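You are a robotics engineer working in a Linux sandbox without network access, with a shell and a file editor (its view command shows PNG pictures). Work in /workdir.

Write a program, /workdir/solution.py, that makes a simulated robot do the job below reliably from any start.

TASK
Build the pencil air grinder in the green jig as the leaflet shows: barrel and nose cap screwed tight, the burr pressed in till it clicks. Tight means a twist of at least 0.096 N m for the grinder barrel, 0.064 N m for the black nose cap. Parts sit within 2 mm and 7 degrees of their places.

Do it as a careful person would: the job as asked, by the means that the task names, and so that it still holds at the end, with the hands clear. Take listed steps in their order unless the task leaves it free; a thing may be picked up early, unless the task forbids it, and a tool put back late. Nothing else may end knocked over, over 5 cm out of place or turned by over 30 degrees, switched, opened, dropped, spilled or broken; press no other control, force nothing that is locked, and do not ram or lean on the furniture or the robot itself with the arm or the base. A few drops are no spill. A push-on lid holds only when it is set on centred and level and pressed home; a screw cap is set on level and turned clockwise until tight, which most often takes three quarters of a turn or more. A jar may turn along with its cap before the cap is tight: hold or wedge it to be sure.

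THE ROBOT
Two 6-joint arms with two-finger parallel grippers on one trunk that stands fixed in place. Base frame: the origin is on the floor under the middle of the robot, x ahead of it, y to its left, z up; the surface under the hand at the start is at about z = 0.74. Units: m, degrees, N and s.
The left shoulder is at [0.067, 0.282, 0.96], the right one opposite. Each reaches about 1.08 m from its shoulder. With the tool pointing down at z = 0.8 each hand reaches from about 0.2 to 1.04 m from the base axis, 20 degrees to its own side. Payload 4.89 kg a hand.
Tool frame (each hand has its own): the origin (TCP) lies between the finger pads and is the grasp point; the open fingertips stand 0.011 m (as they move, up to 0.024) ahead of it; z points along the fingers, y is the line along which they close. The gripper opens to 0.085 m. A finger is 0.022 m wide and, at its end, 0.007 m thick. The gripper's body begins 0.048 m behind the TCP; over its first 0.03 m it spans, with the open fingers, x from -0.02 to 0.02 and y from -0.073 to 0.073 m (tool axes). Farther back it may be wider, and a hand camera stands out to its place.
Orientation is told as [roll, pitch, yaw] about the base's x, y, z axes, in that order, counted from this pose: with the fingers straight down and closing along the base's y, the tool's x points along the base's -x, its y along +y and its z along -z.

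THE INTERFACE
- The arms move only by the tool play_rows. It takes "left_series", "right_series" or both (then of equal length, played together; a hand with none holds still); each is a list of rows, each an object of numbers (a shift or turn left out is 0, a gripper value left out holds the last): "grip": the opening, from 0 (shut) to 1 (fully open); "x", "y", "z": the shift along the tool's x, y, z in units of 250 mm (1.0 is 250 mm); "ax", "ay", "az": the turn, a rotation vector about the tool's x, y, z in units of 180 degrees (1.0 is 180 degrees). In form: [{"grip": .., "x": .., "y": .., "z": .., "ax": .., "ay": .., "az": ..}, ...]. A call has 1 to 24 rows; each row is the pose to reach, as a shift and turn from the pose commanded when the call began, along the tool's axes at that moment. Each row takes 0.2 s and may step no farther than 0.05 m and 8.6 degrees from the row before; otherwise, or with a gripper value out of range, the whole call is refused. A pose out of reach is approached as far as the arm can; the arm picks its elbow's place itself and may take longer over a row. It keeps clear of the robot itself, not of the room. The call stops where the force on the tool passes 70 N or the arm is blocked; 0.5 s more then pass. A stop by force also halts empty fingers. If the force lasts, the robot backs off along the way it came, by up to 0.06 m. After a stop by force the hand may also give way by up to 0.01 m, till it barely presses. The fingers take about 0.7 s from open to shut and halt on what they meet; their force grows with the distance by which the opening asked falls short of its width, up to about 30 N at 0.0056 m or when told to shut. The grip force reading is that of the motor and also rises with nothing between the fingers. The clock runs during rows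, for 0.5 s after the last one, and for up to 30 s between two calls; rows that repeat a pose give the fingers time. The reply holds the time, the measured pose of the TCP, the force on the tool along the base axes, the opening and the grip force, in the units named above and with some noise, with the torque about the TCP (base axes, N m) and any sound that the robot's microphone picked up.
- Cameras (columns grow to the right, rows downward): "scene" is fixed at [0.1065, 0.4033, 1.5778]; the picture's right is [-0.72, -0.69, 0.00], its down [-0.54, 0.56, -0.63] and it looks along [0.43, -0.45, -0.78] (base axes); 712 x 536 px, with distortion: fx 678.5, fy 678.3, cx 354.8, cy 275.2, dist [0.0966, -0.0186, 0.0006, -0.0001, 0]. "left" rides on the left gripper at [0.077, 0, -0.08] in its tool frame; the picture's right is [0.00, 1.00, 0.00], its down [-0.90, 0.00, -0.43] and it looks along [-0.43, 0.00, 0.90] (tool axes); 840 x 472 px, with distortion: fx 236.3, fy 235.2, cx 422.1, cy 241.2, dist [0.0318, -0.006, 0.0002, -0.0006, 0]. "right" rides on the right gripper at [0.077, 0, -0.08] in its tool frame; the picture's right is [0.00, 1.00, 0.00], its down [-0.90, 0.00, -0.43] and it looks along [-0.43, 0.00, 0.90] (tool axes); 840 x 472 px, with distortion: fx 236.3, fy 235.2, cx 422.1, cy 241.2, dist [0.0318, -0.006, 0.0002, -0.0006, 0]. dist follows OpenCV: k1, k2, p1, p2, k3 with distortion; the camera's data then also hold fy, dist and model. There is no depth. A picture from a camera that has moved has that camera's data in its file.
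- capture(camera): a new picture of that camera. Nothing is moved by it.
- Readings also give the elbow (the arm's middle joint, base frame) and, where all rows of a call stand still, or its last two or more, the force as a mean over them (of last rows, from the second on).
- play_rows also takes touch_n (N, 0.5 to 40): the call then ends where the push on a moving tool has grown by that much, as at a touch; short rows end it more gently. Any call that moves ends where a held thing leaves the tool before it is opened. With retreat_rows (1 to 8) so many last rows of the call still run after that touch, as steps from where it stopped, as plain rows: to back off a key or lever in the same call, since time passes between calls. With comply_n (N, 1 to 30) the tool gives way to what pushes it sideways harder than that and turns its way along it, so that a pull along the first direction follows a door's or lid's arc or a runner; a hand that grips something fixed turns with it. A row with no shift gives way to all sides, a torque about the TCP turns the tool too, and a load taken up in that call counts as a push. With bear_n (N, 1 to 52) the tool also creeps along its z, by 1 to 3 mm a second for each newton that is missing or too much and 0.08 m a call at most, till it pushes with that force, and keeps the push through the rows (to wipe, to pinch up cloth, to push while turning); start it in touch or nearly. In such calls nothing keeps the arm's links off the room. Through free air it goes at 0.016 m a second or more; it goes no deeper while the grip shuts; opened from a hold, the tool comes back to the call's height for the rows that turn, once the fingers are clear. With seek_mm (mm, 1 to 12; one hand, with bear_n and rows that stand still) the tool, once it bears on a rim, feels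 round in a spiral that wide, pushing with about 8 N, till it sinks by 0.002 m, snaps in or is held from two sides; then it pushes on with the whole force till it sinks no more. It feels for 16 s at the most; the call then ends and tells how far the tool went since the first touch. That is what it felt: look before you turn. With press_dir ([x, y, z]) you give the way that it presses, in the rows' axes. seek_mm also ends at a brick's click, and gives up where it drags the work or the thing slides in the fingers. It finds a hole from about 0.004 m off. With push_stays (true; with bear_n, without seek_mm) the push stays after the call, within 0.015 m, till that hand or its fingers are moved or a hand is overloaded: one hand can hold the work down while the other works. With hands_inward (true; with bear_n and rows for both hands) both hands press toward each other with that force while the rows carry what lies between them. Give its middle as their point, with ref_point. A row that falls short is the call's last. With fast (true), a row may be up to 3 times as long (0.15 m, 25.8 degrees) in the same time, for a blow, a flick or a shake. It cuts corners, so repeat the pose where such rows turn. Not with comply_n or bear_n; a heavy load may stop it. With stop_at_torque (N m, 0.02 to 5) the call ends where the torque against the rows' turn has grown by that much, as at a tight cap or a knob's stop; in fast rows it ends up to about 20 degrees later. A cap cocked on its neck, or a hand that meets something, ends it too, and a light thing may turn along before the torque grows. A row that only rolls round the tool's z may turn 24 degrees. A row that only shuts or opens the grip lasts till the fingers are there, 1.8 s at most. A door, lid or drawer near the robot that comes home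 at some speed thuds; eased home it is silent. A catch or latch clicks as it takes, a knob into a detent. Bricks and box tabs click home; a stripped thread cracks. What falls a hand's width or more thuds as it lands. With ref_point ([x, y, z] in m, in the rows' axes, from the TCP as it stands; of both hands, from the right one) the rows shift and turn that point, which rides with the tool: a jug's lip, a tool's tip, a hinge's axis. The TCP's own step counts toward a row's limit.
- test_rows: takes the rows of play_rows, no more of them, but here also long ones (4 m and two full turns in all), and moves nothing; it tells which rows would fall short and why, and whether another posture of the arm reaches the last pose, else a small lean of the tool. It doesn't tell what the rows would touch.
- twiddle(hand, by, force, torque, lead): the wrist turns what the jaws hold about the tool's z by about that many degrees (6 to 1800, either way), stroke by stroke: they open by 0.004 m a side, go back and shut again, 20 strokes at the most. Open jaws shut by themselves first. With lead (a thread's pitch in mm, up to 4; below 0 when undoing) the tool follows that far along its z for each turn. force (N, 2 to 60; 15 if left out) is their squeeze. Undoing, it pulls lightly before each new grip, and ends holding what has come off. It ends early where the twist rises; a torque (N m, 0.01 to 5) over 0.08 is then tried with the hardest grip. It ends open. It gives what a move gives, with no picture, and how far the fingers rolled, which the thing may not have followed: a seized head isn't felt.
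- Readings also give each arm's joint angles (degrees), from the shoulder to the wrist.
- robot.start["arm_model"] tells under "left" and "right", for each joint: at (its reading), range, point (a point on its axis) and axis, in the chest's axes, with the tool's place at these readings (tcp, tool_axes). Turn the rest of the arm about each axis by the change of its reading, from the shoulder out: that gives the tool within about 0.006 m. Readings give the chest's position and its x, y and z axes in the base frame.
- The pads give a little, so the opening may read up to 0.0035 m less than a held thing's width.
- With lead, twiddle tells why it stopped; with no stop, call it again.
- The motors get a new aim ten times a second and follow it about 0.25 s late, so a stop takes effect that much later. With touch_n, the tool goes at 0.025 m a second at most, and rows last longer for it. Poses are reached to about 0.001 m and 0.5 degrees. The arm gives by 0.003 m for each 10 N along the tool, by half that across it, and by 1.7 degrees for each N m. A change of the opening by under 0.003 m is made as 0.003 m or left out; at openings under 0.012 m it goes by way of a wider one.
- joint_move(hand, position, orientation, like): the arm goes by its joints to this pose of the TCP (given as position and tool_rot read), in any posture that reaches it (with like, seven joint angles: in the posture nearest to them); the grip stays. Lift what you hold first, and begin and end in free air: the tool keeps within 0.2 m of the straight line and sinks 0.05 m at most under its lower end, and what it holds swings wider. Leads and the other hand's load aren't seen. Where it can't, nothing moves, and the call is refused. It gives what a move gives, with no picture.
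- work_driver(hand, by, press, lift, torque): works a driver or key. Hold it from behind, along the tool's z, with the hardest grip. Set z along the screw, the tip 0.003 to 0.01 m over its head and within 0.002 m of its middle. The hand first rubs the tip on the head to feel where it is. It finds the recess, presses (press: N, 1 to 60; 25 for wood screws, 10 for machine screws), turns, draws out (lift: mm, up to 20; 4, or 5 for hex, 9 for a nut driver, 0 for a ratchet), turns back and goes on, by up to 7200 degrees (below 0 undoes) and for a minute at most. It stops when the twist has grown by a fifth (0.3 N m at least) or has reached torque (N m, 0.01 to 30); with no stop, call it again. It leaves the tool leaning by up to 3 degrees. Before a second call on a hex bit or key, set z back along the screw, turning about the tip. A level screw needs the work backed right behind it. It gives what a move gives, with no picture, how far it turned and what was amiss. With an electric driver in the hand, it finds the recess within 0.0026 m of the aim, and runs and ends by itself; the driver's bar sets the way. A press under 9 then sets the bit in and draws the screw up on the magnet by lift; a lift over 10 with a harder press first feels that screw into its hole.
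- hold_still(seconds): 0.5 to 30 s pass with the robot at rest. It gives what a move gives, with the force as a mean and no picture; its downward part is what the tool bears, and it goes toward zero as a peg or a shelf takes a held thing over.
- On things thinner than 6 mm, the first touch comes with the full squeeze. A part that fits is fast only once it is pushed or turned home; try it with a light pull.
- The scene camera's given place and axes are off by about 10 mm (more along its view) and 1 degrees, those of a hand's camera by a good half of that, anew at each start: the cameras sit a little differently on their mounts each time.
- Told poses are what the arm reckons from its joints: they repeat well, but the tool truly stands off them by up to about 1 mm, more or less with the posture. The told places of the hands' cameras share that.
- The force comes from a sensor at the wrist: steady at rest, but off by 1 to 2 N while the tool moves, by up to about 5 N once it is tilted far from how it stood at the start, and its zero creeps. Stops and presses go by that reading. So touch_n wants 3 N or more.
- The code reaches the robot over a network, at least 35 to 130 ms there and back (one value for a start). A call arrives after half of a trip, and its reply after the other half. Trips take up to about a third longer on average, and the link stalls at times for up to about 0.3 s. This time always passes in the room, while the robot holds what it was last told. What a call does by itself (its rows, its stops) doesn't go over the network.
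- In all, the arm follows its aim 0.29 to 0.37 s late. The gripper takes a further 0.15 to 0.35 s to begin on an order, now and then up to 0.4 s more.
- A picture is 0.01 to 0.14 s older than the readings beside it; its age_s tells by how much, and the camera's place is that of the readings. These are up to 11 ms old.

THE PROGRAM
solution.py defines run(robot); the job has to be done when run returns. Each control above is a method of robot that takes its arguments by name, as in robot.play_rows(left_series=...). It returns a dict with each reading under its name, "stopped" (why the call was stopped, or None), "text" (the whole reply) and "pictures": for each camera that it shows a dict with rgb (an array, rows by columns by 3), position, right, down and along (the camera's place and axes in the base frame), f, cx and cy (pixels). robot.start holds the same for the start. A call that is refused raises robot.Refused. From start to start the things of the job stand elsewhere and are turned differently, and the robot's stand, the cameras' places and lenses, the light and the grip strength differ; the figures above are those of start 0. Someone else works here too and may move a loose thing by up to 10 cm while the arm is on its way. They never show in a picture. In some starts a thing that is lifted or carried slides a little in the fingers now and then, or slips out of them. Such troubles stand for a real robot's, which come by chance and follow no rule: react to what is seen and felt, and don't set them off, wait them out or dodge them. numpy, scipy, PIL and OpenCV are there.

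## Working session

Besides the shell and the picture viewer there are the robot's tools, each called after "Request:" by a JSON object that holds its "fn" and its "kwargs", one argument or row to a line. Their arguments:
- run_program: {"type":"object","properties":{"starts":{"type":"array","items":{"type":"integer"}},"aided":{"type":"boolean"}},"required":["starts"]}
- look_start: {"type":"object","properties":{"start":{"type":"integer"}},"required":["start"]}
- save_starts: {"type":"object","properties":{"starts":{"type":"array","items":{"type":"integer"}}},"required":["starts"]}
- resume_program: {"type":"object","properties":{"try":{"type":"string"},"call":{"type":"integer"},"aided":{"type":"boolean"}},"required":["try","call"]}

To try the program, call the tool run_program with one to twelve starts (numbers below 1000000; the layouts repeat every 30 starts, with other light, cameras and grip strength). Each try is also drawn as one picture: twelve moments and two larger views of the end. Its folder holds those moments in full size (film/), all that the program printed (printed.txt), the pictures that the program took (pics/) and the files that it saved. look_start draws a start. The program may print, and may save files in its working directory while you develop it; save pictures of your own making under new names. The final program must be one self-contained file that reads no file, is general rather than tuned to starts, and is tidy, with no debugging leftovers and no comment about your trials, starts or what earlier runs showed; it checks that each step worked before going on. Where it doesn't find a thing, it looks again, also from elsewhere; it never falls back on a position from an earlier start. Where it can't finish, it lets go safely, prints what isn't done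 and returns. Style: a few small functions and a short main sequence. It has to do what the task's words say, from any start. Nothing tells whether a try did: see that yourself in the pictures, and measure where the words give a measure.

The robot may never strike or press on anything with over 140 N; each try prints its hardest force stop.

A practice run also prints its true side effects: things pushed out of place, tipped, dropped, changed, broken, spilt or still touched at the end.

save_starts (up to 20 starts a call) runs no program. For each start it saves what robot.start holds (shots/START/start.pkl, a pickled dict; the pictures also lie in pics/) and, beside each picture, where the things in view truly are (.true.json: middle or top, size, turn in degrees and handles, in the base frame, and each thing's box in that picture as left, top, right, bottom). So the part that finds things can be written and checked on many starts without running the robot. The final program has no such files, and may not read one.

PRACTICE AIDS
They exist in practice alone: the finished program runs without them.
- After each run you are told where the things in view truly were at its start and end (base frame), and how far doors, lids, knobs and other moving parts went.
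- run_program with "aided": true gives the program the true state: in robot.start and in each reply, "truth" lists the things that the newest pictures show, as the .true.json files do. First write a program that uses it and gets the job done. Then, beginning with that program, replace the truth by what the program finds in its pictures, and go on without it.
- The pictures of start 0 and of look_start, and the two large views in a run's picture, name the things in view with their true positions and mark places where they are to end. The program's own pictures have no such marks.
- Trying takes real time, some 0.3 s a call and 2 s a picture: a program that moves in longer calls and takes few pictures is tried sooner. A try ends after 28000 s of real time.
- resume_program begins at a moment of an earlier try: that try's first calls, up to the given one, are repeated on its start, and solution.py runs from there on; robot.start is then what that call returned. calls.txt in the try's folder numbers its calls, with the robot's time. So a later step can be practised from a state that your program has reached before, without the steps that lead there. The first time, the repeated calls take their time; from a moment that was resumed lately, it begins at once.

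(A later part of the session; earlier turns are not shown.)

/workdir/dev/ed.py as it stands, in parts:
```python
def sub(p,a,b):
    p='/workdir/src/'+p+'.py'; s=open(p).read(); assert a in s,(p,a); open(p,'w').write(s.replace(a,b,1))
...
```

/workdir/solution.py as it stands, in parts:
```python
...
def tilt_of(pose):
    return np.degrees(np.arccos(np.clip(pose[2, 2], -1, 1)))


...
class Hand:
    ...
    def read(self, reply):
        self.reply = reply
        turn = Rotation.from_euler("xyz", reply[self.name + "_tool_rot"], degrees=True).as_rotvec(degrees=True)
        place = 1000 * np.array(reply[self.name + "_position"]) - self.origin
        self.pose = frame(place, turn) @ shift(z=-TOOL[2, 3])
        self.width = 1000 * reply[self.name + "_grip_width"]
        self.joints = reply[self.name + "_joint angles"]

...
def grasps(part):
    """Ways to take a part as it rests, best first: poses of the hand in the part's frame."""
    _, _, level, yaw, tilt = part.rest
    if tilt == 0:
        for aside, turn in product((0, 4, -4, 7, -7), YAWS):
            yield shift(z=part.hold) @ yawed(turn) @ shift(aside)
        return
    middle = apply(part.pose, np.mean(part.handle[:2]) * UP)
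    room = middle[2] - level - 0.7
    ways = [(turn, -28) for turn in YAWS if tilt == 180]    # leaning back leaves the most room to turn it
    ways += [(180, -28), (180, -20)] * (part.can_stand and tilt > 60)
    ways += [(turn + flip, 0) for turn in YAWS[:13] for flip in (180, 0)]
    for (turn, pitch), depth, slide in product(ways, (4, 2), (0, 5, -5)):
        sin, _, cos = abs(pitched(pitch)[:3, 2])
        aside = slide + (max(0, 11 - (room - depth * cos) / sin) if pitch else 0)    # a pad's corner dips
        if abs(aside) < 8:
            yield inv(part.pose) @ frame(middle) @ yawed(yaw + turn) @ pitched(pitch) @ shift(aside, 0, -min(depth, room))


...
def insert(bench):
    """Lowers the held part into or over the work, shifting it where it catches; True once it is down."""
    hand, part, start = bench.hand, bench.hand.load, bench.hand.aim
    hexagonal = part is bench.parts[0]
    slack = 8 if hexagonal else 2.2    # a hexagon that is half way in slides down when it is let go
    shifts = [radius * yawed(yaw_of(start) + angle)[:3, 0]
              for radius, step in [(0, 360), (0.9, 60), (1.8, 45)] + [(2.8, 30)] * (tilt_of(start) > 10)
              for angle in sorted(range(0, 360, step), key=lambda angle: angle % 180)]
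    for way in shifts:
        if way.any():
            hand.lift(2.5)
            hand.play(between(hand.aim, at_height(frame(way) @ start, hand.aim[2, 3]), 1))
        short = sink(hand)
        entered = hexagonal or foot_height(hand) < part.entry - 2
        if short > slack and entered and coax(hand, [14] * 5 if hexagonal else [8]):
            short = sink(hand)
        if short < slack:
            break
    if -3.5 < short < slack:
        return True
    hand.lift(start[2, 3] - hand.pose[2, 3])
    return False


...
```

```bash
cd /workdir && cat src/d_view.py src/f_bench.py src/g_find.py
```

```text
# ---------------------------------------------------------------- pictures

CAMERA = shift(-77, 0, 104.4) @ pitched(154.5) @ yawed(90)    # in the hand's frame, as built
COLOURS = {    # ranges of log(red / green) and log(green / blue)
    "grey": ((-0.26, -0.09), (-0.5, 0.08)),
    "teal": ((-1, -0.26), (-0.2, 0.1)),
    "brown": ((-0.09, 0.3), (-0.3, 3)),
    "brass": ((-0.1, 0.5), (0.38, 3)),
    "green": ((-3, -0.2), (0.12, 3)),
    "red": ((0.3, 3), (-1, 0.25)),
}


class View:
    """A hand camera's picture, its colours taken relative to the table's."""

    def __init__(self, picture, hand_pose, mount):
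        self.hand_pose, self.mount = hand_pose, mount
        self.focal = np.array([picture["f"], picture.get("fy", picture["f"])])
        self.centre = np.array([picture["cx"], picture["cy"]]) - 0.5
        self.lens = np.array(picture.get("dist", np.zeros(5)), float)
        rgb = cv2.GaussianBlur(np.asarray(picture["rgb"], np.float32), (0, 0), 0.6) + 4
        some = rgb[::4, ::4].reshape(-1, 3)
        some = some[some[:, 1] > 0.5 * np.median(some[:, 1])]
        redness = np.log(some[:, 0] / some[:, 1])
        brown = some[redness > np.percentile(redness, 75) - 0.08]
        self.rgb = rgb / (np.median(brown / brown[:, 1:2], 0) * np.median(brown[:, 1]))
        red, green, blue = np.moveaxis(self.rgb, 2, 0)
        self.channels = [self.rgb.mean(2), 2.5 * (red - green), 2 * (green - blue)]
        self.hues = np.log(red / green), np.log(green / blue)

    @property
    def pose(self):
        return self.hand_pose @ self.mount

    @property
    def fingers(self):
        """The part of the picture that lies beyond the fingertips."""
        return np.indices(self.rgb.shape[:2])[0] > self.project(apply(self.hand_pose, (-12, 0, 5)))[1]

    def mask(self, colour):
        return np.all([(low < hue) & (hue < high) for hue, (low, high) in zip(self.hues, COLOURS[colour])], 0)

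    def eye(self, pose):
        return (inv(pose) @ self.pose)[:3, 3]

    def project(self, points):
        local = apply(inv(self.pose), points)
        x, y = np.moveaxis(local[..., :2] / np.maximum(local[..., 2:], 1e-3), -1, 0)
        k1, k2, p1, p2, k3 = self.lens
        r2 = np.minimum(x * x + y * y, 5)
        gain = 1 + r2 * (k1 + r2 * (k2 + r2 * k3)) + 2 * np.clip(p1 * y + p2 * x, -0.1, 0.1)
        return np.stack([x * gain + p2 * r2, y * gain + p1 * r2], -1) * self.focal + self.centre

    @staticmethod
    def sample(image, pixels):
        return ndimage.map_coordinates(image, [pixels[..., 1], pixels[..., 0]], order=1, output=float)

    def edge_maps(self):
        """How clear an edge there is at each pixel, for each of eight directions."""
        across, down = (np.array([cv2.Sobel(c, -1, *way) / 8 for c in self.channels]) for way in ((1, 0), (0, 1)))
        slope = np.array([norm(np.cos(a) * down - np.sin(a) * across, axis=0) for a in np.arange(8) * np.pi / 8])
        slope *= (slope / (slope.max(0) + 1e-6)) ** 4 / (self.channels[0] + 0.2)
        return np.clip((slope - 0.015) / 0.06, 0, 1)

    def trace(self, pose, edges):
        """Where edge samples fall in the picture, and their directions there."""
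        pixels = self.project(apply(pose, edges[:, :3]))
        along = self.project(apply(pose, edges[:, :3] + 0.1 * edges[:, 3:])) - pixels
        return pixels, along / (norm(along, axis=1, keepdims=True) + 1e-12)

    def find_edges(self, pose, edges, reach):
        """For each edge sample, the best edge within `reach` pixels: its place, normal and weight."""
        pixels, along = self.trace(pose, edges)
        normal = along[:, ::-1] * (-1, 1)
        offsets = np.arange(-reach - 1.5, reach + 1.6, 0.25)
        across = pixels[:, None] + normal[:, None] * offsets[:, None]
        profile = np.array([self.sample(c, across + 0.6 * along[:, None]) + self.sample(c, across - 0.6 * along[:, None])
                            for c in self.channels])
        slope = norm(ndimage.gaussian_filter1d(profile, 2, axis=2, order=1, mode="nearest"), axis=0)
        slope *= 4 / (profile[0].mean(1, keepdims=True) + 0.4)
        before, here, after = slope[:, 4:-6], slope[:, 5:-5], slope[:, 6:-4]
        merit = here * (here >= before) * (here > after) * np.exp(-0.7 * (offsets[5:-5] / reach) ** 2)
        best = np.arange(len(edges)), merit.argmax(1)
        fine = (before[best] - after[best]) / (2 * (before[best] - 2 * here[best] + after[best]) - 1e-9)
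        found = pixels + normal * (offsets[5:-5][best[1]] + 0.25 * fine.clip(-1, 1))[:, None]
        inside = ((pixels > reach + 3) & (pixels < np.array(self.rgb.shape[1::-1]) - reach - 4)).all(1)
        return found, normal, np.clip((merit[best] - 0.02) / 0.06, 0, 1) * inside


def fit(views, outline, place, spread, reaches=(4, 3, 2, 1.5, 1.5), poses=None):
    """Fits an outline to the views' edges, first looked for at the given poses. place(values, view)
    gives its pose; the values are expected within `spread` of zero. Returns them and the share of
    the outline that was met."""
    spread = np.array(spread, float)
    values = np.zeros(len(spread))
    for reach in reaches:
        matches = []
        for view, pose in zip(views, poses or [place(values, view) for view in views]):
            edges = outline(view.eye(pose))
            matches.append((view, edges[:, :3], *view.find_edges(pose, edges, reach)))
        strength, poses = np.concatenate([match[4] for match in matches]), None

        def misses(trial):
            return np.concatenate([((view.project(apply(place(trial, view), points)) - found) * normal).sum(1)
                                   for view, points, found, normal, _ in matches])

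        miss = misses(values)
        slopes = np.array([misses(values + 1e-3 * step) - miss for step in np.diag(spread)]).T / 1e-3
        for _ in range(8):
            scale = max(0.35, reach / 4, np.median(abs(miss)))
            weighted = slopes.T * strength / (scale ** 2 + miss ** 2) / 4
            change = -np.linalg.solve(weighted @ slopes + np.eye(len(spread)), weighted @ miss + values / spread)
            values, miss = values + change * spread, miss + slopes @ change
    return values, float(np.mean(strength * (abs(miss) < 0.7)))


def refine(views, part, rest):
    """Fits a part near the given way of resting; returns the fitted one and its quality."""
    loose = 8 if rest[4] % 180 else 1e-6
    values, quality = fit(views, part.outline, lambda values, _: part.resting(*rest + values), [3, 3, 1e-6, loose, loose])
    return rest + values.round(3), quality


def recognise(views, part, x, y, levels):
    """Tries all ways in which a part can rest near a spot; returns the best one and its quality."""
    view = views[0]
    maps = view.edge_maps() * (0.5 + 0.5 * ndimage.binary_dilation(view.mask(part.colour), iterations=3))
    middle = np.array([x, y, np.mean(levels) + part.length / 4])
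    shifts = np.mgrid[-22:23, -22:23, 0:1].reshape(3, -1).T
    moves = (view.project(middle + shifts) - view.project(middle)).round().astype(int) @ (1, maps.shape[2])
    results = []
    for tilt in (0, 25, 52, 70, 90) if len(part.sections) == 1 else (0, 25, 52, 67, 78, 86, 94, 105, 130, 155, 180):
        guesses = []
        for yaw in np.arange(0, 360, min(200 / part.length, 15) if tilt % 180 else 360):
            pose = part.resting(x, y, np.mean(levels), yaw, tilt)
            pixels, along = view.trace(pose, part.outline(view.eye(pose)))
            direction = np.round(np.arctan2(along[:, 1], along[:, 0]) * 8 / np.pi).astype(int) % 8
            index = np.ravel_multi_index((direction, *pixels.round().astype(int).T[::-1]), maps.shape, "clip")
            merit = maps.take(index + moves[:, None], mode="clip").mean(1)
            guesses.append((merit.max(), *(middle + shifts[merit.argmax()])[:2], yaw))
        _, *place, yaw = max(guesses)
        for level in levels:
            rest, quality = refine(views, part, np.array([*place, level, yaw, tilt]))
            results.append((quality - 0.1 * (tilt % 180 and abs(rest[4] - 90) > 8), quality, *rest))
    dbg('recognise', np.array(sorted(results)[::-1][:3]).round(2).tolist())
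    return np.array(max(results)[2:]), max(results)[1]


def slide_between(before, after, part, held):
    """How far a held part has slid along its axis from one picture to the other."""
    edges = part.outline(before.eye(before.hand_pose @ held))
    points = edges[abs(before.trace(before.hand_pose @ held, edges)[1][:, 0]) > 0.6, :3]

    def look_of_edges(view, slides):
        pixels = view.project(apply(view.hand_pose @ held, points + slides[:, None, None] * UP))
        pixels = pixels[:, :, None] + np.arange(-1.5, 2)[:, None] * (0, 1)
        slopes = [np.gradient(channel, axis=0) / (view.channels[0] + 0.2) for channel in view.channels]
        values = np.hstack([view.sample(np.tanh(12 * slope), pixels).reshape(len(slides), -1) for slope in slopes])
        return values / norm(values, axis=1, keepdims=True)

    slides = 0.3 * np.arange(-50, 1)
    likeness = look_of_edges(after, slides) @ look_of_edges(before, slides)[-1]
    dbg('likeness', likeness[-1], likeness.max(), slides[likeness.argmax()])
    return slides[np.argmax(likeness + 0.15 * (slides == 0))]

# ---------------------------------------------------------------- the bench

CELL, CORNER = 2, np.array([-450, -600])
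GRID = np.moveaxis(np.mgrid[CORNER[0]:-CORNER[0]:CELL, CORNER[1]:-CORNER[1]:CELL, 0:1][..., 0], 0, -1)
YAWS = sorted(range(-150, 151, 15), key=abs)
TALLEST = 95    # no loose thing stands higher than this


def cells(points):
    return tuple(((points[..., :2] - CORNER) / CELL).round().astype(int).clip(0, np.array(GRID.shape[:2]) - 1).T)


def clearance(points, heights):
    return (points[:, 2] - heights[cells(points)]).min()


class Bench:
    """The table and what is on it, counted from the foot of the jig, and the hand that is at work."""

    def __init__(self, robot):
        self.hands = [Hand(robot, "right"), Hand(robot, "left")]
        self.hand, self.parts = self.hands[0], leaflet_parts()
        self.jig, self.boards = frame(), []
        self.backdrop = np.full(GRID.shape[:2], 270.0)    # the leaflet may be anywhere until it is seen

    def heights(self, without=()):
        """A map of how high things stand."""
        points = [apply(self.jig, np.vstack([slab(JIG_SIZE, JIG_PLATE), slab((JIG_BOSS, 18), JIG_TOP)]))]
        posts = [circle(r, z, x, y)[:, :3] for r, z in [(2, 24), (6, 21), (9.5, 21)] for x in (-30, 30) for y in (-55, 0, 55)]
        points += [apply(board, np.vstack([slab(BOARD_SIZE, BOARD_TOP), *posts])) for board in self.boards]
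        points += [apply(part.pose, part.surface) for part in self.parts if part.rest is not None and part not in without]
        points, heights = np.vstack(points), self.backdrop.copy()
        np.maximum.at(heights, cells(points), points[:, 2])
        return ndimage.maximum_filter(heights, 3)

    def park(self, hand):
        parking = shift(z=300) @ frame((450, 400 * hand.side, 0) - hand.origin * (1, 1, 0))
        self.travel(parking, 40, hand)

    def use(self, hand):
        if hand is not self.hand:
            self.park(self.hand)
            self.hand = hand
        return hand

    def hand_for(self, place):
        """Keeps the hand at work unless the place lies well over on the other one's side."""
        if self.hand.side * (place[1] + self.hand.origin[1]) < -90:
            self.use(next(hand for hand in self.hands if hand is not self.hand))
        return self.hand

    def route(self, hand, goal):
        """The way up and over everything to the goal, or to as near above it as is safe."""
        ends = hand.aim, goal
        headings = np.array([hand.posture(pose)[0] for pose in ends])
        yaw = np.mean(headings + wrapped([yaw_of(pose) for pose in ends] - headings))
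        stops = [at_height(pose, 0) for pose in (hand.aim, frame(sum(ends)[:3, 3] / 2) @ yawed(yaw), goal)]
        heights = np.maximum(ndimage.maximum_filter(self.heights([hand.load]), 30 // CELL), TALLEST)
        load = apply(hand.held, hand.load.surface) if hand.load else np.zeros((1, 3))
        poses = [stops[0]] + between(*stops[:2], 20) + between(*stops[1:], 20)
        needs = np.array([12 - clearance(np.vstack([hand.shape(pose, 40), apply(pose, load)]), heights) for pose in poses])
        needs = ndimage.maximum_filter(needs, 5)
        needs[[0, -1]] = np.maximum(needs[[0, -1]], [pose[2, 3] for pose in ends])
        needs = np.maximum(needs, np.linspace(needs[0], needs[-1], len(needs)))
        return [at_height(pose, z) for pose, z in zip(poses, needs)]

    def travel(self, goal, opening=None, hand=None):
        hand = hand or self.hand
        way = self.route(hand, goal)
        hand.move(*way, opening=opening)

    def can_reach(self, goal):
        return all(self.hand.posture(pose)[2] for pose in [goal] + self.route(self.hand, goal)[2:])

    def view_pose(self, place, height=0):
        """A pose in reach from which the camera looks straight down on a place."""
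        poses = (shift(*place[:2], height) @ yawed(yaw) @ shift(*-self.hand.mount[:2, 3]) for yaw in YAWS)
        return next(filter(self.can_reach, poses), None)

    def look_down(self, place, height=0, opening=None):
        pose = self.view_pose(place, height)
        if pose is None:
            raise Trouble("a place to look at is out of reach")
        self.travel(pose, opening)
        return self.hand.look()


# ---------------------------------------------------------------- finding things

def ground_plan(view, mask, z=0):
    return view.sample(mask, view.project(GRID + z * UP))


def find_plate(plan, size, bonus=0):
    """The merit and the pose of the rectangle that best fits a patch of a ground plan."""
    x, y = np.mgrid[-60:61, -60:61] * CELL
    best = -np.inf, None
    for yaw in range(-88, 89, 4):
        cos, sin = yawed(yaw)[:2, 0]
        outside = np.maximum(abs(cos * x + sin * y) - size[0], abs(cos * y - sin * x) - size[1])
        face, rim = outside < 0, (outside > 2) & (outside < 14)
        merit = cv2.filter2D(plan, -1, face / face.sum() - rim / rim.sum()) + bonus
        if merit.max() > best[0]:
            best = merit.max(), frame(GRID.reshape(-1, 3)[merit.argmax()]) @ yawed(yaw)
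    return best


def spot_jig(view):
    paper = ndimage.uniform_filter(ground_plan(view, view.mask("grey")), 160 // CELL)
    return find_plate(ground_plan(view, view.mask("teal"), JIG_PLATE), JIG_SIZE, -paper)


def find_jig(bench):
    """Finds the jig roughly, and the leaflet that leans behind it."""
    for place in (-20, 0), (40, -120), (-150, 100), (-150, -150):
        merit, jig = spot_jig(bench.look_down(place, opening=85))
        if merit > 0.5:
            break
    else:
        raise Trouble("the green jig is not to be seen")
    for hand in bench.hands:
        hand.move_origin(jig[:3, 3])
    bench.jig = yawed(yaw_of(jig))
    map_backdrop(bench, bench.look_down((-50, 0)))


def map_backdrop(bench, view):
    """Takes every wide pale thing beyond the jig for a slope as steep as the leaflet."""
    pale = ground_plan(view, ~view.mask("brown")) * (GRID[..., 0] > 50) > 0.5
    sheet = ndimage.grey_opening(ndimage.grey_closing(pale, 7), 50 // CELL)
    sheet = ndimage.binary_dilation(sheet, iterations=12, mask=pale)
    sheet = ndimage.maximum_filter(sheet, 20 // CELL)
    bench.backdrop = np.minimum(1.5 * CELL * np.maximum.accumulate(sheet).cumsum(0), 270)


def calibrate(bench, hand):
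    """Measures the camera's mount and moves the hand's origin to the middle of the jig."""
    views = []
    for yaw, x, z in (0, 60, 150), (80, 77, 105), (80, 0, 87), (0, 0, 87), (-80, 0, 87), (-80, 77, 105):
        pose = yawed(yaw) @ shift(x, 0, z)
        if not views:
            bench.travel(pose, 85)
        hand.move(pose)
        views.append(hand.look())

    def place(values, view):
        view.mount = CAMERA @ frame(values[:3], values[3:6])
        return shift(*values[6:8]) @ bench.jig @ yawed(values[8])

    values, quality = fit(views, jig_outline, place, [8] * 3 + [0.7] * 3 + [10, 10, 4],
                          (7, 6, 4, 3, 2, 1.5, 1.5), [spot_jig(view)[1] for view in views])
    dbg('calib', hand.name, values, quality)
    if quality < 0.6:
        raise Trouble(f"the {hand.name} camera's pictures of the jig do not agree")
    hand.move_origin((*values[6:8], 0))
    hand.mount, bench.jig = CAMERA @ frame(values[:3], values[3:6]), bench.jig @ yawed(values[8])


def feel_jig(bench, hand):
    """Sets the hand's zero of height by touching the top of the jig."""
    heights = bench.heights()
    poses = [shift(z=JIG_TOP + 1) @ yawed(yaw) for yaw in YAWS[:13]]
    pose = max(poses, key=lambda pose: clearance(hand.shape(pose, 30), heights))
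    bench.travel(pose, 20)
    hand.move(shift(z=9) @ pose)
    if hand.lower(JIG_TOP - 10, 0.7, 3):
        raise Trouble("the jig is not where it was seen")
    rise = hand.pose[2, 3] - JIG_TOP
    dbg('rise', rise)
    hand.move_origin(rise * UP)
    hand.mount = shift(z=rise) @ hand.mount


def find_boards(bench):
    """Finds both parts boards, and with them the parts that still stand on their posts."""
    for place in (-90, 0), (-160, 0), (-90, 120 * bench.hand.side), (-200, -80 * bench.hand.side):
        view = bench.look_down(place, 300, 85)
        wood = np.clip(7 * view.hues[1] + np.log(view.channels[0]), 0, 1) * view.mask("brown")    # yellower, lighter
        plan, boards = ground_plan(view, wood, BOARD_TOP), []
        for _ in range(2):
            merit, pose = find_plate(plan, BOARD_SIZE)
            plan[cells(apply(pose, slab(BOARD_SIZE, 0)))] = 0
            (x, y, yaw), quality = fit([view], board_outline, lambda v, _: pose @ shift(*v[:2]) @ yawed(v[2]), [4, 4, 3])
            dbg('board', merit, quality, (pose @ shift(x, y))[:3, 3] + bench.hand.origin, yaw_of(pose) + yaw)
            if merit > 0.45 and quality > 0.3:
                boards.append(pose @ shift(x, y) @ yawed(yaw))
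        if len(boards) == 2:
            break
    else:
        raise Trouble("a parts board is not to be seen")
    bench.boards = sorted(boards, key=lambda board: board[1, 3])
    for part in bench.parts:
        if part.post:
            part.rest = np.r_[apply(bench.boards[part.post[0] == "left"], part.post[1]), 0, 0]


def strays(bench, view, part):
    """Places where something of the part's colour shows that no known thing accounts for, best first."""
    known = np.zeros(view.rgb.shape[:2], np.uint8)
    shapes = [apply(other.pose, other.surface) for other in bench.parts if other is not part and other.rest is not None]
    shapes.append(apply(bench.jig, LABEL[:, :3]))
    for pixels in map(view.project, shapes):
        if abs(pixels).max() < 2000:
            cv2.fillConvexPoly(known, cv2.convexHull(pixels.round().astype(np.int32)), 1)
    unknown = ~ndimage.binary_dilation(known, iterations=3)
    foreign = ground_plan(view, ~view.mask("brown") & unknown) * (norm(GRID, axis=2) > 70)
    on_table = (ndimage.gaussian_filter(foreign, 25 / CELL) < 0.4) & (bench.backdrop == 0)
    merit = ndimage.gaussian_filter(ground_plan(view, view.mask(part.colour) & unknown & ~view.fingers, 10) * on_table, 8 / CELL)
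    peaks = (merit == ndimage.maximum_filter(merit, 50 // CELL)) & (merit > (0.25 if part.colour == "grey" else 0.06)) & (norm(GRID - view.pose[:3, 3] * (1, 1, 0), axis=2) < 300)
    dbg('strays', np.c_[GRID[peaks][:, :2], merit[peaks]].round(2).tolist())
    return GRID[peaks][np.argsort(-merit[peaks])]


def examine(bench, part, place):
    """Looks closely at a place, from above and from the side; True if the part is there."""
    bench.hand_for(place)
    if bench.view_pose(place) is None:
        return False
    views = [bench.look_down(place, opening=50)]
    near = [spot for spot in strays(bench, views[0], part) if norm(spot - place) < 50]
    if not near:
        return False
    views.append(bench.look_down(near[0] - (90, 0, 0)))
    levels = set(bench.heights(bench.parts)[norm(GRID - near[0], axis=2) < 10 + part.length / 4].round())
    rest, quality = recognise(views, part, *near[0][:2], [level for level in levels if level in LEVELS])
    dbg_truth(bench.hand, part, part.resting(*rest))
    if quality > 0.45:
        part.rest, part.post = rest, None
    return quality > 0.45


def search(bench, part, last_seen=(0, 0)):
    """Looks for a part all over the table, beginning where it was last seen."""
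    stations = [(x, y) for x in (-230, -100, 30) for y in (-260, -80, 80, 260)]
    stations.sort(key=lambda station: norm(np.subtract(station, last_seen)))
    part.rest, examined = None, []
    for station in [np.subtract(last_seen, (30, 0))] + stations:
        bench.hand_for(station)
        if bench.view_pose(station, 170) is None:
            continue
        view = bench.look_down(station, 170, 85)
        for place in strays(bench, view, part)[:4]:
            if sum(norm(place - other) < 20 for other in examined) < 2:
                examined.append(place)
                if examine(bench, part, place):
                    return
    raise Trouble(f"the {part.name} is not to be found")


def confirm(bench, part):
    """Looks down on a part; returns the view if it still rests where it was."""
    bench.hand_for(part.rest)
    view = bench.look_down(part.rest, opening=2 * part.handle[2] + 14)
    rest, quality = refine([view], part, part.rest)
    dbg('confirm', rest - part.rest, quality)
    if quality < 0.4:
        return None
    part.rest[:2] = rest[:2]
    return view


def locate(bench, part):
    """Makes sure of where a part is, since it or its board may have been moved; returns a view of it."""
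    for _ in range(3):
        view = confirm(bench, part)
        if not view and part.post:
            find_boards(bench)
            view = confirm(bench, part)
        if view:
            return view
        search(bench, part, part.rest[:2])
    raise Trouble(f"the {part.name} cannot be made out")


def survey(bench):
    for hand in bench.hands:
        bench.park(hand)
    find_jig(bench)
    for hand in bench.hands:
        calibrate(bench, bench.use(hand))
    map_backdrop(bench, bench.look_down((-30, 0), 250))
    find_boards(bench)
    for part in bench.parts:
        if not part.post:
            search(bench, part)
    for hand in sorted(bench.hands, key=lambda hand: hand is not bench.hand):
        feel_jig(bench, bench.use(hand))
```

```bash
cd /workdir && cat build.sh dev/log.py dev/drop.py dev/ed.py sm.sh tr.sh; cat dev/off.py; ls
```

```text
cd /workdir && cat src/[a-z]_*.py $1 dev/log.py > solution.py && python -m py_compile solution.py

# ---- development wrapper
import pickle as _pk, time as _tm, traceback as _tb
np.set_printoptions(precision=2, suppress=True, linewidth=170)
class _Log:
    def __init__(s, robot):
        s._r, s.start, s.Refused, s.log = robot, robot.start, robot.Refused, [('start', {}, robot.start)]
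        s.f = open('trace.txt', 'w'); s.truth = robot.start.get('truth'); s.n = 0
    def __getattr__(s, name):
        def call(**kw):
            try: r = getattr(s._r, name)(**kw)
            except s.Refused as e:
                s.f.write(f'REFUSED {name} {e}\n'); s.log.append((name, kw, None)); raise
            s.log.append((name, kw, r)); s.n += 1
            if r.get('truth'): s.truth = r['truth']
            h = kw.get('hand') or ('left' if 'left_series' in kw else 'right' if 'right_series' in kw else getattr(s, 'h', 'right') if name == 'hold_still' and 'h' in s.__dict__ else None)
            o = {k: (len(v) if k.endswith('series') else v) for k, v in kw.items()}
            t = ''
            if h and h + '_position' in r:
                s.h = h
                t = f"t{r['time']} {h[0]} {(1000*np.array(r[h+'_position'])).round(1).tolist()} {r[h+'_tool_rot']} F{r[h+'_ft_force']} T{r[h+'_wrist_torque']} w{1000*r[h+'_grip_width']:.1f} g{r[h+'_grasp_force']}"
            ex = [l.replace("the force on the tool changed by as much as was asked; the commanded pose now lies on the row's line, as far along as the tool got", 'touch') for l in r['text'].split('\n') if not l.startswith(('left_', 'right_', 'chest', 'time', 'left joints', 'right joints', 'taken'))]
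            s.f.write(f"#{s.n} {'' if name=='play_rows' else name} {' '.join(f'{k[:6]}={v}' for k,v in o.items())} {t} {' | '.join(ex)}\n"); s.f.flush()
            return r
        return call
def dbg(*a): print(*[round(float(x), 2) if isinstance(x, (float, np.floating)) else x for x in a])
def dbg_truth(hand, part, pose):
    c = apply(pose, part.length / 2 * UP) + hand.origin
    ts = [t for t in LOG.truth or [] if t['name'].endswith(part.name.split()[-1])]
    if ts:
        t = min(ts, key=lambda t: norm(np.array(t['centre']) * 1000 - c)); dbg('   truth-est', part.name, (np.array(t['centre']) * 1000 - c).round(1), 'tilt', t['tilt'], tilt_of(pose), 'yaw', t['yaw'])
KEEP = []; _look = Hand.look
def look(h):
    v = _look(h); KEEP.append((_tb.extract_stack()[-2].name + '<' + _tb.extract_stack()[-3].name + ' ' + (h.load.name if h.load else ''), h.name, LOG.n, v.hand_pose, v.mount, h.origin.copy(), h.held if h.load else None)); return v
Hand.look = look
_run = run
def run(robot):
    global print, LOG
    LOG = r = _Log(robot); t0 = _tm.time()
    import builtins
    def print(*a):
        r.f.write('>> ' + ' '.join(str(x) for x in a) + '\n'); r.f.flush()
    try: _run(r)
    except Exception: print(_tb.format_exc()); builtins.print(_tb.format_exc()[-600:])
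    _pk.dump(KEEP, open('keep.pkl', 'wb')); _pk.dump(r.log, open('log.pkl', 'wb')); builtins.print('real', round(_tm.time() - t0), 'cpu', round(_tm.process_time()))

_travel = Bench.travel; _drops = {}; _rng = []
def travel(bench, goal, opening=None, hand=None):
    h = hand or bench.hand
    if not _rng: _rng.append(np.random.default_rng(int(h.robot.start['pictures']['left']['rgb'].sum())))
    rng = _rng[0]
    if h.load and h.load.name not in _drops:
        _drops[h.load.name] = 1
        if rng.random() < 0.7:
            poses = [h.aim]
            for g in bench.route(h, goal): poses += between(poses[-1], g, 40)
            poses = poses[1:]; k = int(rng.integers(0, max(1, len(poses) - 3)))
            if k > 18: h.play(poses[:k - 18]); poses = poses[k - 18:]; k = 18
            rows = h.rows(poses[:k + 4])
            for r in rows[h.name + '_series'][k:]: r['grip'] = (h.width + 4) / 85
            h.read(h.robot.play_rows(**rows)); h.lose_aim()
            raise Dropped('test')
    return _travel(bench, goal, opening, hand)
Bench.travel = travel
def sub(p,a,b):
    p='/workdir/src/'+p+'.py'; s=open(p).read(); assert a in s,(p,a); open(p,'w').write(s.replace(a,b,1))
def subdef(p,start,end,b):
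    p='/workdir/src/'+p+'.py'; s=open(p).read(); i=s.index(start); j=s.index(end,i+1) if end else len(s); open(p,'w').write(s[:i]+b+s[j:])
for d in runs/$1_start*; do echo "--- $d $(grep -c '^#' $d/trace.txt)"; grep '>>\|Trouble\|Error' $d/trace.txt | awk '/===== /,0' | grep -E '=====|stopped at|SLIDE|DROP|confirm |pre |axis|coaxed|press |twiddle |Trouble:|Error|put down|recognise|CRAMPED|MISSED' | sed 's/>> //; s/stopped at/@/; s/coaxed/~/; s/press/P/; s/twiddle/T/; s/recognise.*/R/; s/put down.*/PUT/; s/axis \[.*\]/a/; s/confirm \[.*\]/c/; s/pre \[.*\]/p/' | awk '/=====/{printf " | %s:", substr($2,1,6); next} /^[acp] /{if ($2<'${2:-0.5}') printf " %s%s", $1, $2; next} {gsub(/ +/,""); printf " %s", $0}'; echo; done
# usage: tr.sh run from-pattern count
awk "/$2/,0" runs/$1/trace.txt | grep -v capture | sed 's/ T\[[^]]*\]//; s/stopped in row/STOP/; s/ (\(left\|right\) hand)//; s/\(left_s\|right_\)=/n/; s/, /,/g; s/ press_=\[[^]]*\]//' | cut -c1-${4:-200} | head -${3:-40}
import glob,pickle,sys,os
exec(''.join(open(f).read() for f in sorted(glob.glob('/workdir/src/*.py'))))
np.set_printoptions(precision=2,suppress=True,linewidth=170)
class Fake:
    def __init__(s,start): s.start=start
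    def capture(s,camera): return s.r
def views_of(run,mounts={}):
    log=pickle.load(open(glob.glob(f'/workdir/runs/{run}'+'*'*(run[-1]!='/'))[0]+'/log.pkl','rb'))
    f=Fake(log[0][2]); H={n:Hand(f,n) for n in('left','right')}; out={}; i=0
    for n,kw,r in log[1:]:
        if r is None: continue
        i+=1
        if 'left_position' in r:
            for h in H.values(): h.read(r)
        if n=='capture' and kw['camera'] in H:
            f.r=r; h=H[kw['camera']]; h.mount=mounts.get(h.name,CAMERA); v=h.look(); v.raw=r['pictures'][h.name]['rgb']; v.truth=r.get('truth'); v.name=h.name; v.width=h.width; v.pic=r['pictures'][h.name]; v.other=H['left' if h.name=='right' else 'right'].pose; v.gf=h.reply[h.name+'_grasp_force']; out[i]=v
    return out
def draw(v,items,c,half,size=300,label=None):
    u=v.project(np.array(c,float)) if len(c)==3 else np.array(c,float); f=size/2/half; x0,y0=u-half
    im=cv2.warpAffine(v.raw[...,::-1].copy(),np.array([[f,0,-x0*f],[0,f,-y0*f]]),(size,size),flags=cv2.INTER_CUBIC); im=(255*(im/255.)**.75).astype(np.uint8)
    for k,(outline,pose) in enumerate(items):
        for q in v.project(apply(pose,outline(v.eye(pose))[:,:3])): cv2.circle(im,(int((q[0]-x0)*f*4),int((q[1]-y0)*f*4)),3,[(0,255,255),(255,0,255),(255,255,0)][k%3],-1,cv2.LINE_AA,2)
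    im=im[::-1,::-1].copy()
    if label is not None: cv2.putText(im,str(label),(2,12),0,.45,(255,255,255),1)
    return im
def sheet(ims,n,name='a'):
    ims=list(ims)+[ims[0]*0]*(-len(ims)%n)
    cv2.imwrite(f'/workdir/pics/{name}.png',np.vstack([np.hstack(ims[i:i+n]) for i in range(0,len(ims),n)]))
M0={'right':CAMERA@frame([3.9,-1.26,-2.9],[.36,.76,.29]),'left':CAMERA@frame([1.48,-.64,6.7],[-.225,.52,-.36])}
M1={'right':M0['right']@frame([.55,.1,.2],[.04,-.1,.03]),'left':M0['left']@frame([.9,.2,1.55],[.28,-.25,.2])}

def kept(run):
    d=f'/workdir/runs/{run}/'; log=[l for l in pickle.load(open(d+'log.pkl','rb')) if l[2] is not None]; out=[]
    for tag,name,n,hp,mount,origin,*more in pickle.load(open(d+'keep.pkl','rb')):
        r=log[n][2]; v=View(r['pictures'][name],hp,mount); v.raw=r['pictures'][name]['rgb']; v.tag,v.name,v.n,v.origin=tag,name,n,origin
        v.truth=r.get('truth'); v.truth0=log[0][2].get('truth'); v.held=more[0] if more else None; out.append(v)
    return out

def dbg(*a): print(*[round(float(x), 2) if isinstance(x, (float, np.floating)) else x for x in a])

P={p.name:p for p in leaflet_parts()}
def true_pose(v,part,near=None):
    ts=[t for t in v.truth or [] if t['name'].endswith(part.name.split()[-1])]
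    if not ts: return None
    c0=(v.hand_pose[:3,3] if near is None else near)+v.origin
    t=min(ts,key=lambda t:norm((np.array(t['centre'])*1000-c0)[:2]))
    return frame(np.array(t['centre'])*1000-v.origin)@shift(z=-part.length/2),t
def part_at(run):
    "call number -> name of the part at work"
    out={};cur=None
    for l in open(f'/workdir/runs/{run}/trace.txt'):
        if l.startswith('>> ====='): cur=l[9:].strip()
        elif l.startswith('#'): out[int(l[1:].split()[0])]=cur
    return out
__pycache__
build.sh
dev
pics
runs
shots
sm.sh
solution.py
src
start0
tab.py
tr.sh
```

```bash
cd /workdir && python - <<'E'
exec(open('/workdir/dev/ed.py').read())
sub('h_handle',"""    ways += [(180, -28), (180, -20)] * (part.can_stand and tilt > 60)
""","""    ways += [(180, pitch) for pitch in (-28, -20) if part.can_stand and tilt > 60]
""")
sub('h_handle',"""              for radius, step in [(0, 360), (0.9, 60), (1.8, 45)] + [(2.8, 30)] * (tilt_of(start) > 10)
""","""              for radius, step in [(0, 360), (0.9, 60), (1.8, 45), (2.8, 30)] if radius < 2 or tilt_of(start) > 10
""")
E
sh build.sh dev/drop.py; python -m pyflakes solution.py 2>/dev/null | head
```

```text
(no output)
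```

Request:
{"fn": "run_program", "kwargs": {
  "starts": [36,40],
  "aided": true
}}

```text
start 36: the program ran to its end; ended at 889 s after 480 calls; force stops 0; side effects: none; picture: runs/016_start36/film.png
truly, at the start (base frame, m): inlet stem middle [0.615, -0.165, 0.75], turned 80.0 degrees; green seal middle [0.492, 0.282, 0.763], turned -114.0 degrees; ribbed throttle sleeve middle [0.524, 0.208, 0.771], turned -114.0 degrees; green seal middle [0.447, 0.182, 0.763], turned -114.0 degrees; red end plate middle [0.66, 0.296, 0.747], turned 172.0 degrees; vaned rotor middle [0.502, 0.157, 0.793], turned -114.0 degrees; brass liner middle [0.546, 0.258, 0.775], turned -114.0 degrees; blue-sealed bearing middle [0.472, -0.129, 0.765], turned -94.0 degrees; white silencer middle [0.532, -0.133, 0.768], turned -94.0 degrees; grinder barrel middle [0.525, -0.243, 0.797], turned -94.0 degrees; black nose cap middle [0.465, -0.239, 0.769], turned -94.0 degrees; golden burr middle [0.469, -0.184, 0.772], turned -94.0 degrees; right parts board middle [0.499, -0.186, 0.752], turned -94.0 degrees; leaflet middle [0.752, -0.071, 0.873], turned -90.0 degrees; left parts board middle [0.497, 0.22, 0.752], turned -114.0 degrees
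truly, at the end (base frame, m): inlet stem middle [0.548, 0.025, 0.788], turned -87.0 degrees; green seal middle [0.548, 0.025, 0.787], turned -110.0 degrees; ribbed throttle sleeve middle [0.548, 0.024, 0.799], turned -124.0 degrees; green seal middle [0.548, 0.025, 0.811], turned 63.0 degrees; red end plate middle [0.548, 0.025, 0.822], turned 130.0 degrees; vaned rotor middle [0.548, 0.024, 0.861], turned -174.0 degrees; brass liner middle [0.549, 0.024, 0.843], turned -70.0 degrees; blue-sealed bearing middle [0.548, 0.024, 0.861], turned -108.0 degrees; white silencer middle [0.548, 0.024, 0.872], turned -94.0 degrees; grinder barrel middle [0.645, -0.111, 0.75], turned 0.0 degrees; black nose cap middle [0.465, -0.239, 0.769], turned -94.0 degrees; golden burr middle [0.469, -0.184, 0.772], turned -94.0 degrees; left parts board middle [0.497, 0.22, 0.752], turned -114.0 degrees; right parts board middle [0.499, -0.186, 0.752], turned -94.0 degrees
opped('test')
<run_path>.Dropped: test

During handling of the above exception, another exception occurred:

Traceback (most recent call last):
  File "solution.py", line 1167, in run
    try: _run(r)
         ~~~~^^^
  File "solution.py", line 1104, in run
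    fit_part(bench, part)
    ~~~~~~~~^^^^^^^^^^^^^
  File "solution.py", line 1088, in fit_part
    search(bench, part, bench.hand.pose[:2, 3])
    ~~~~~~^^^^^^^^^^^^^^^^^^^^^^^^^^^^^^^^^^^^^
  File "solution.py", line 777, in search
    raise Trouble(f"the {part.name} is not to be found")
<run_path>.Trouble: the barrel is not to be found

real 1039 cpu 57

start 40: the program ran to its end; ended at 1518 s after 729 calls; force stops 0; side effects: none; picture: runs/016_start40/film.png
truly, at the start (base frame, m): inlet stem middle [0.596, 0.013, 0.78], turned -116.0 degrees; green seal middle [0.58, 0.215, 0.763], turned -83.0 degrees; ribbed throttle sleeve middle [0.646, 0.168, 0.771], turned -83.0 degrees; green seal middle [0.594, 0.106, 0.763], turned -83.0 degrees; red end plate middle [0.516, 0.18, 0.747], turned -23.0 degrees; vaned rotor middle [0.654, 0.114, 0.793], turned -83.0 degrees; brass liner middle [0.639, 0.223, 0.775], turned -83.0 degrees; blue-sealed bearing middle [0.582, -0.164, 0.765], turned -81.0 degrees; white silencer middle [0.641, -0.155, 0.768], turned -81.0 degrees; grinder barrel middle [0.658, -0.263, 0.797], turned -81.0 degrees; black nose cap middle [0.599, -0.273, 0.769], turned -81.0 degrees; golden burr middle [0.591, -0.218, 0.772], turned -81.0 degrees; right parts board middle [0.62, -0.214, 0.752], turned -81.0 degrees; left parts board middle [0.617, 0.165, 0.752], turned -83.0 degrees; leaflet middle [0.825, -0.005, 0.873], turned -90.0 degrees
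truly, at the end (base frame, m): inlet stem middle [0.598, -0.025, 0.788], turned -91.0 degrees; green seal middle [0.598, -0.025, 0.787], turned -69.0 degrees; ribbed throttle sleeve middle [0.598, -0.025, 0.799], turned -50.0 degrees; green seal middle [0.598, -0.025, 0.811], turned -80.0 degrees; vaned rotor middle [0.598, -0.025, 0.861], turned -48.0 degrees; grinder barrel middle [0.598, -0.025, 0.85], turned -51.0 degrees; black nose cap middle [0.598, -0.025, 0.889], turned -71.0 degrees; golden burr middle [0.598, -0.025, 0.909], turned 115.0 degrees; right parts board middle [0.616, -0.211, 0.752], turned -81.0 degrees; left parts board middle [0.612, 0.178, 0.752], turned -81.0 degrees
real 1990 cpu 87
```

```bash
cd /workdir; sh sm.sh 016; sh tr.sh 016_start36 '===== barrel' 80 170 | grep '>>'
```

```text
--- runs/016_start36 480
 | inlet: CRAMPED58.07 PUT R PUT R @12.5 ~12.6 ~12.4 ~8.7 @0.2 | first: @29.0 | thrott: DROPPED R @58.0 ~55.3 @33.1 | second: DROPPED R @57.8 ~56.4 @58.0 ~57.7 @58.3 ~52.8 @52.8 | red: DROPPED R @58.9 | rotor: c0.41 DROPPED R p0.38 PUT R @67.0 | brass: DROPPED R @73.2 | bearin: @101.3 | silenc: @109.6 | barrel: DROPPED <run_path>.Trouble:thebarrelisnottobefound
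--- runs/016_start40 729
 | inlet: DROPPED R @12.9 ~12.7 ~9.8 @0.1 | first: DROPPED R @28.7 | thrott: @33.1 | second: @52.8 | red: DROPPED R @58.4 | rotor: DROPPED R R c0.42 p0.42 MISSED c0.4 R PUT R @66.5 | brass: c0.13 DROPPED R @73.1 | bearin: @101.3 | silenc: DROPPED R @109.6 | barrel: DROPPED R @61.3 T1030.0 T1439.0 | nose: DROPPED R @127.8 T1030.0 T1067.0 | burr: DROPPED R PUT R SLIDE-12.9 @129.7 PUT R SLIDE-14.1 @130.9 PUT R MISSED c0.01 R DROPPED R SLIDE-12.9 @130.3 PUT R @134.3 P0.8 P-0.3
>> ===== barrel
>> axis [ 0.04 -0.99] 0.74
>>    truth-est rotor [0.2 0.3 0.2] tilt 0 0.0 yaw -174.0
>> confirm [-0.3  -1.01  0.    0.    0.  ] 0.92
>> pre [0.15 0.16 0.   0.   0.  ] 0.83
>>    truth-est barrel [ 0.2  0.1 -0.3] tilt 0 0.0 yaw -94.0
>> held -0.15 -0.7 20.3
>> DROPPED
>> strays []
>> strays []
>> strays []
>> strays []
>> strays []
>> strays []
>> strays []
>> strays []
>> strays []
>> strays [[90.0,-164.0,0.3]]
>> strays []
>> strays []
>> strays []
>> strays []
>> Traceback (most recent call last):
```

View /workdir/runs/016_start36/film.png

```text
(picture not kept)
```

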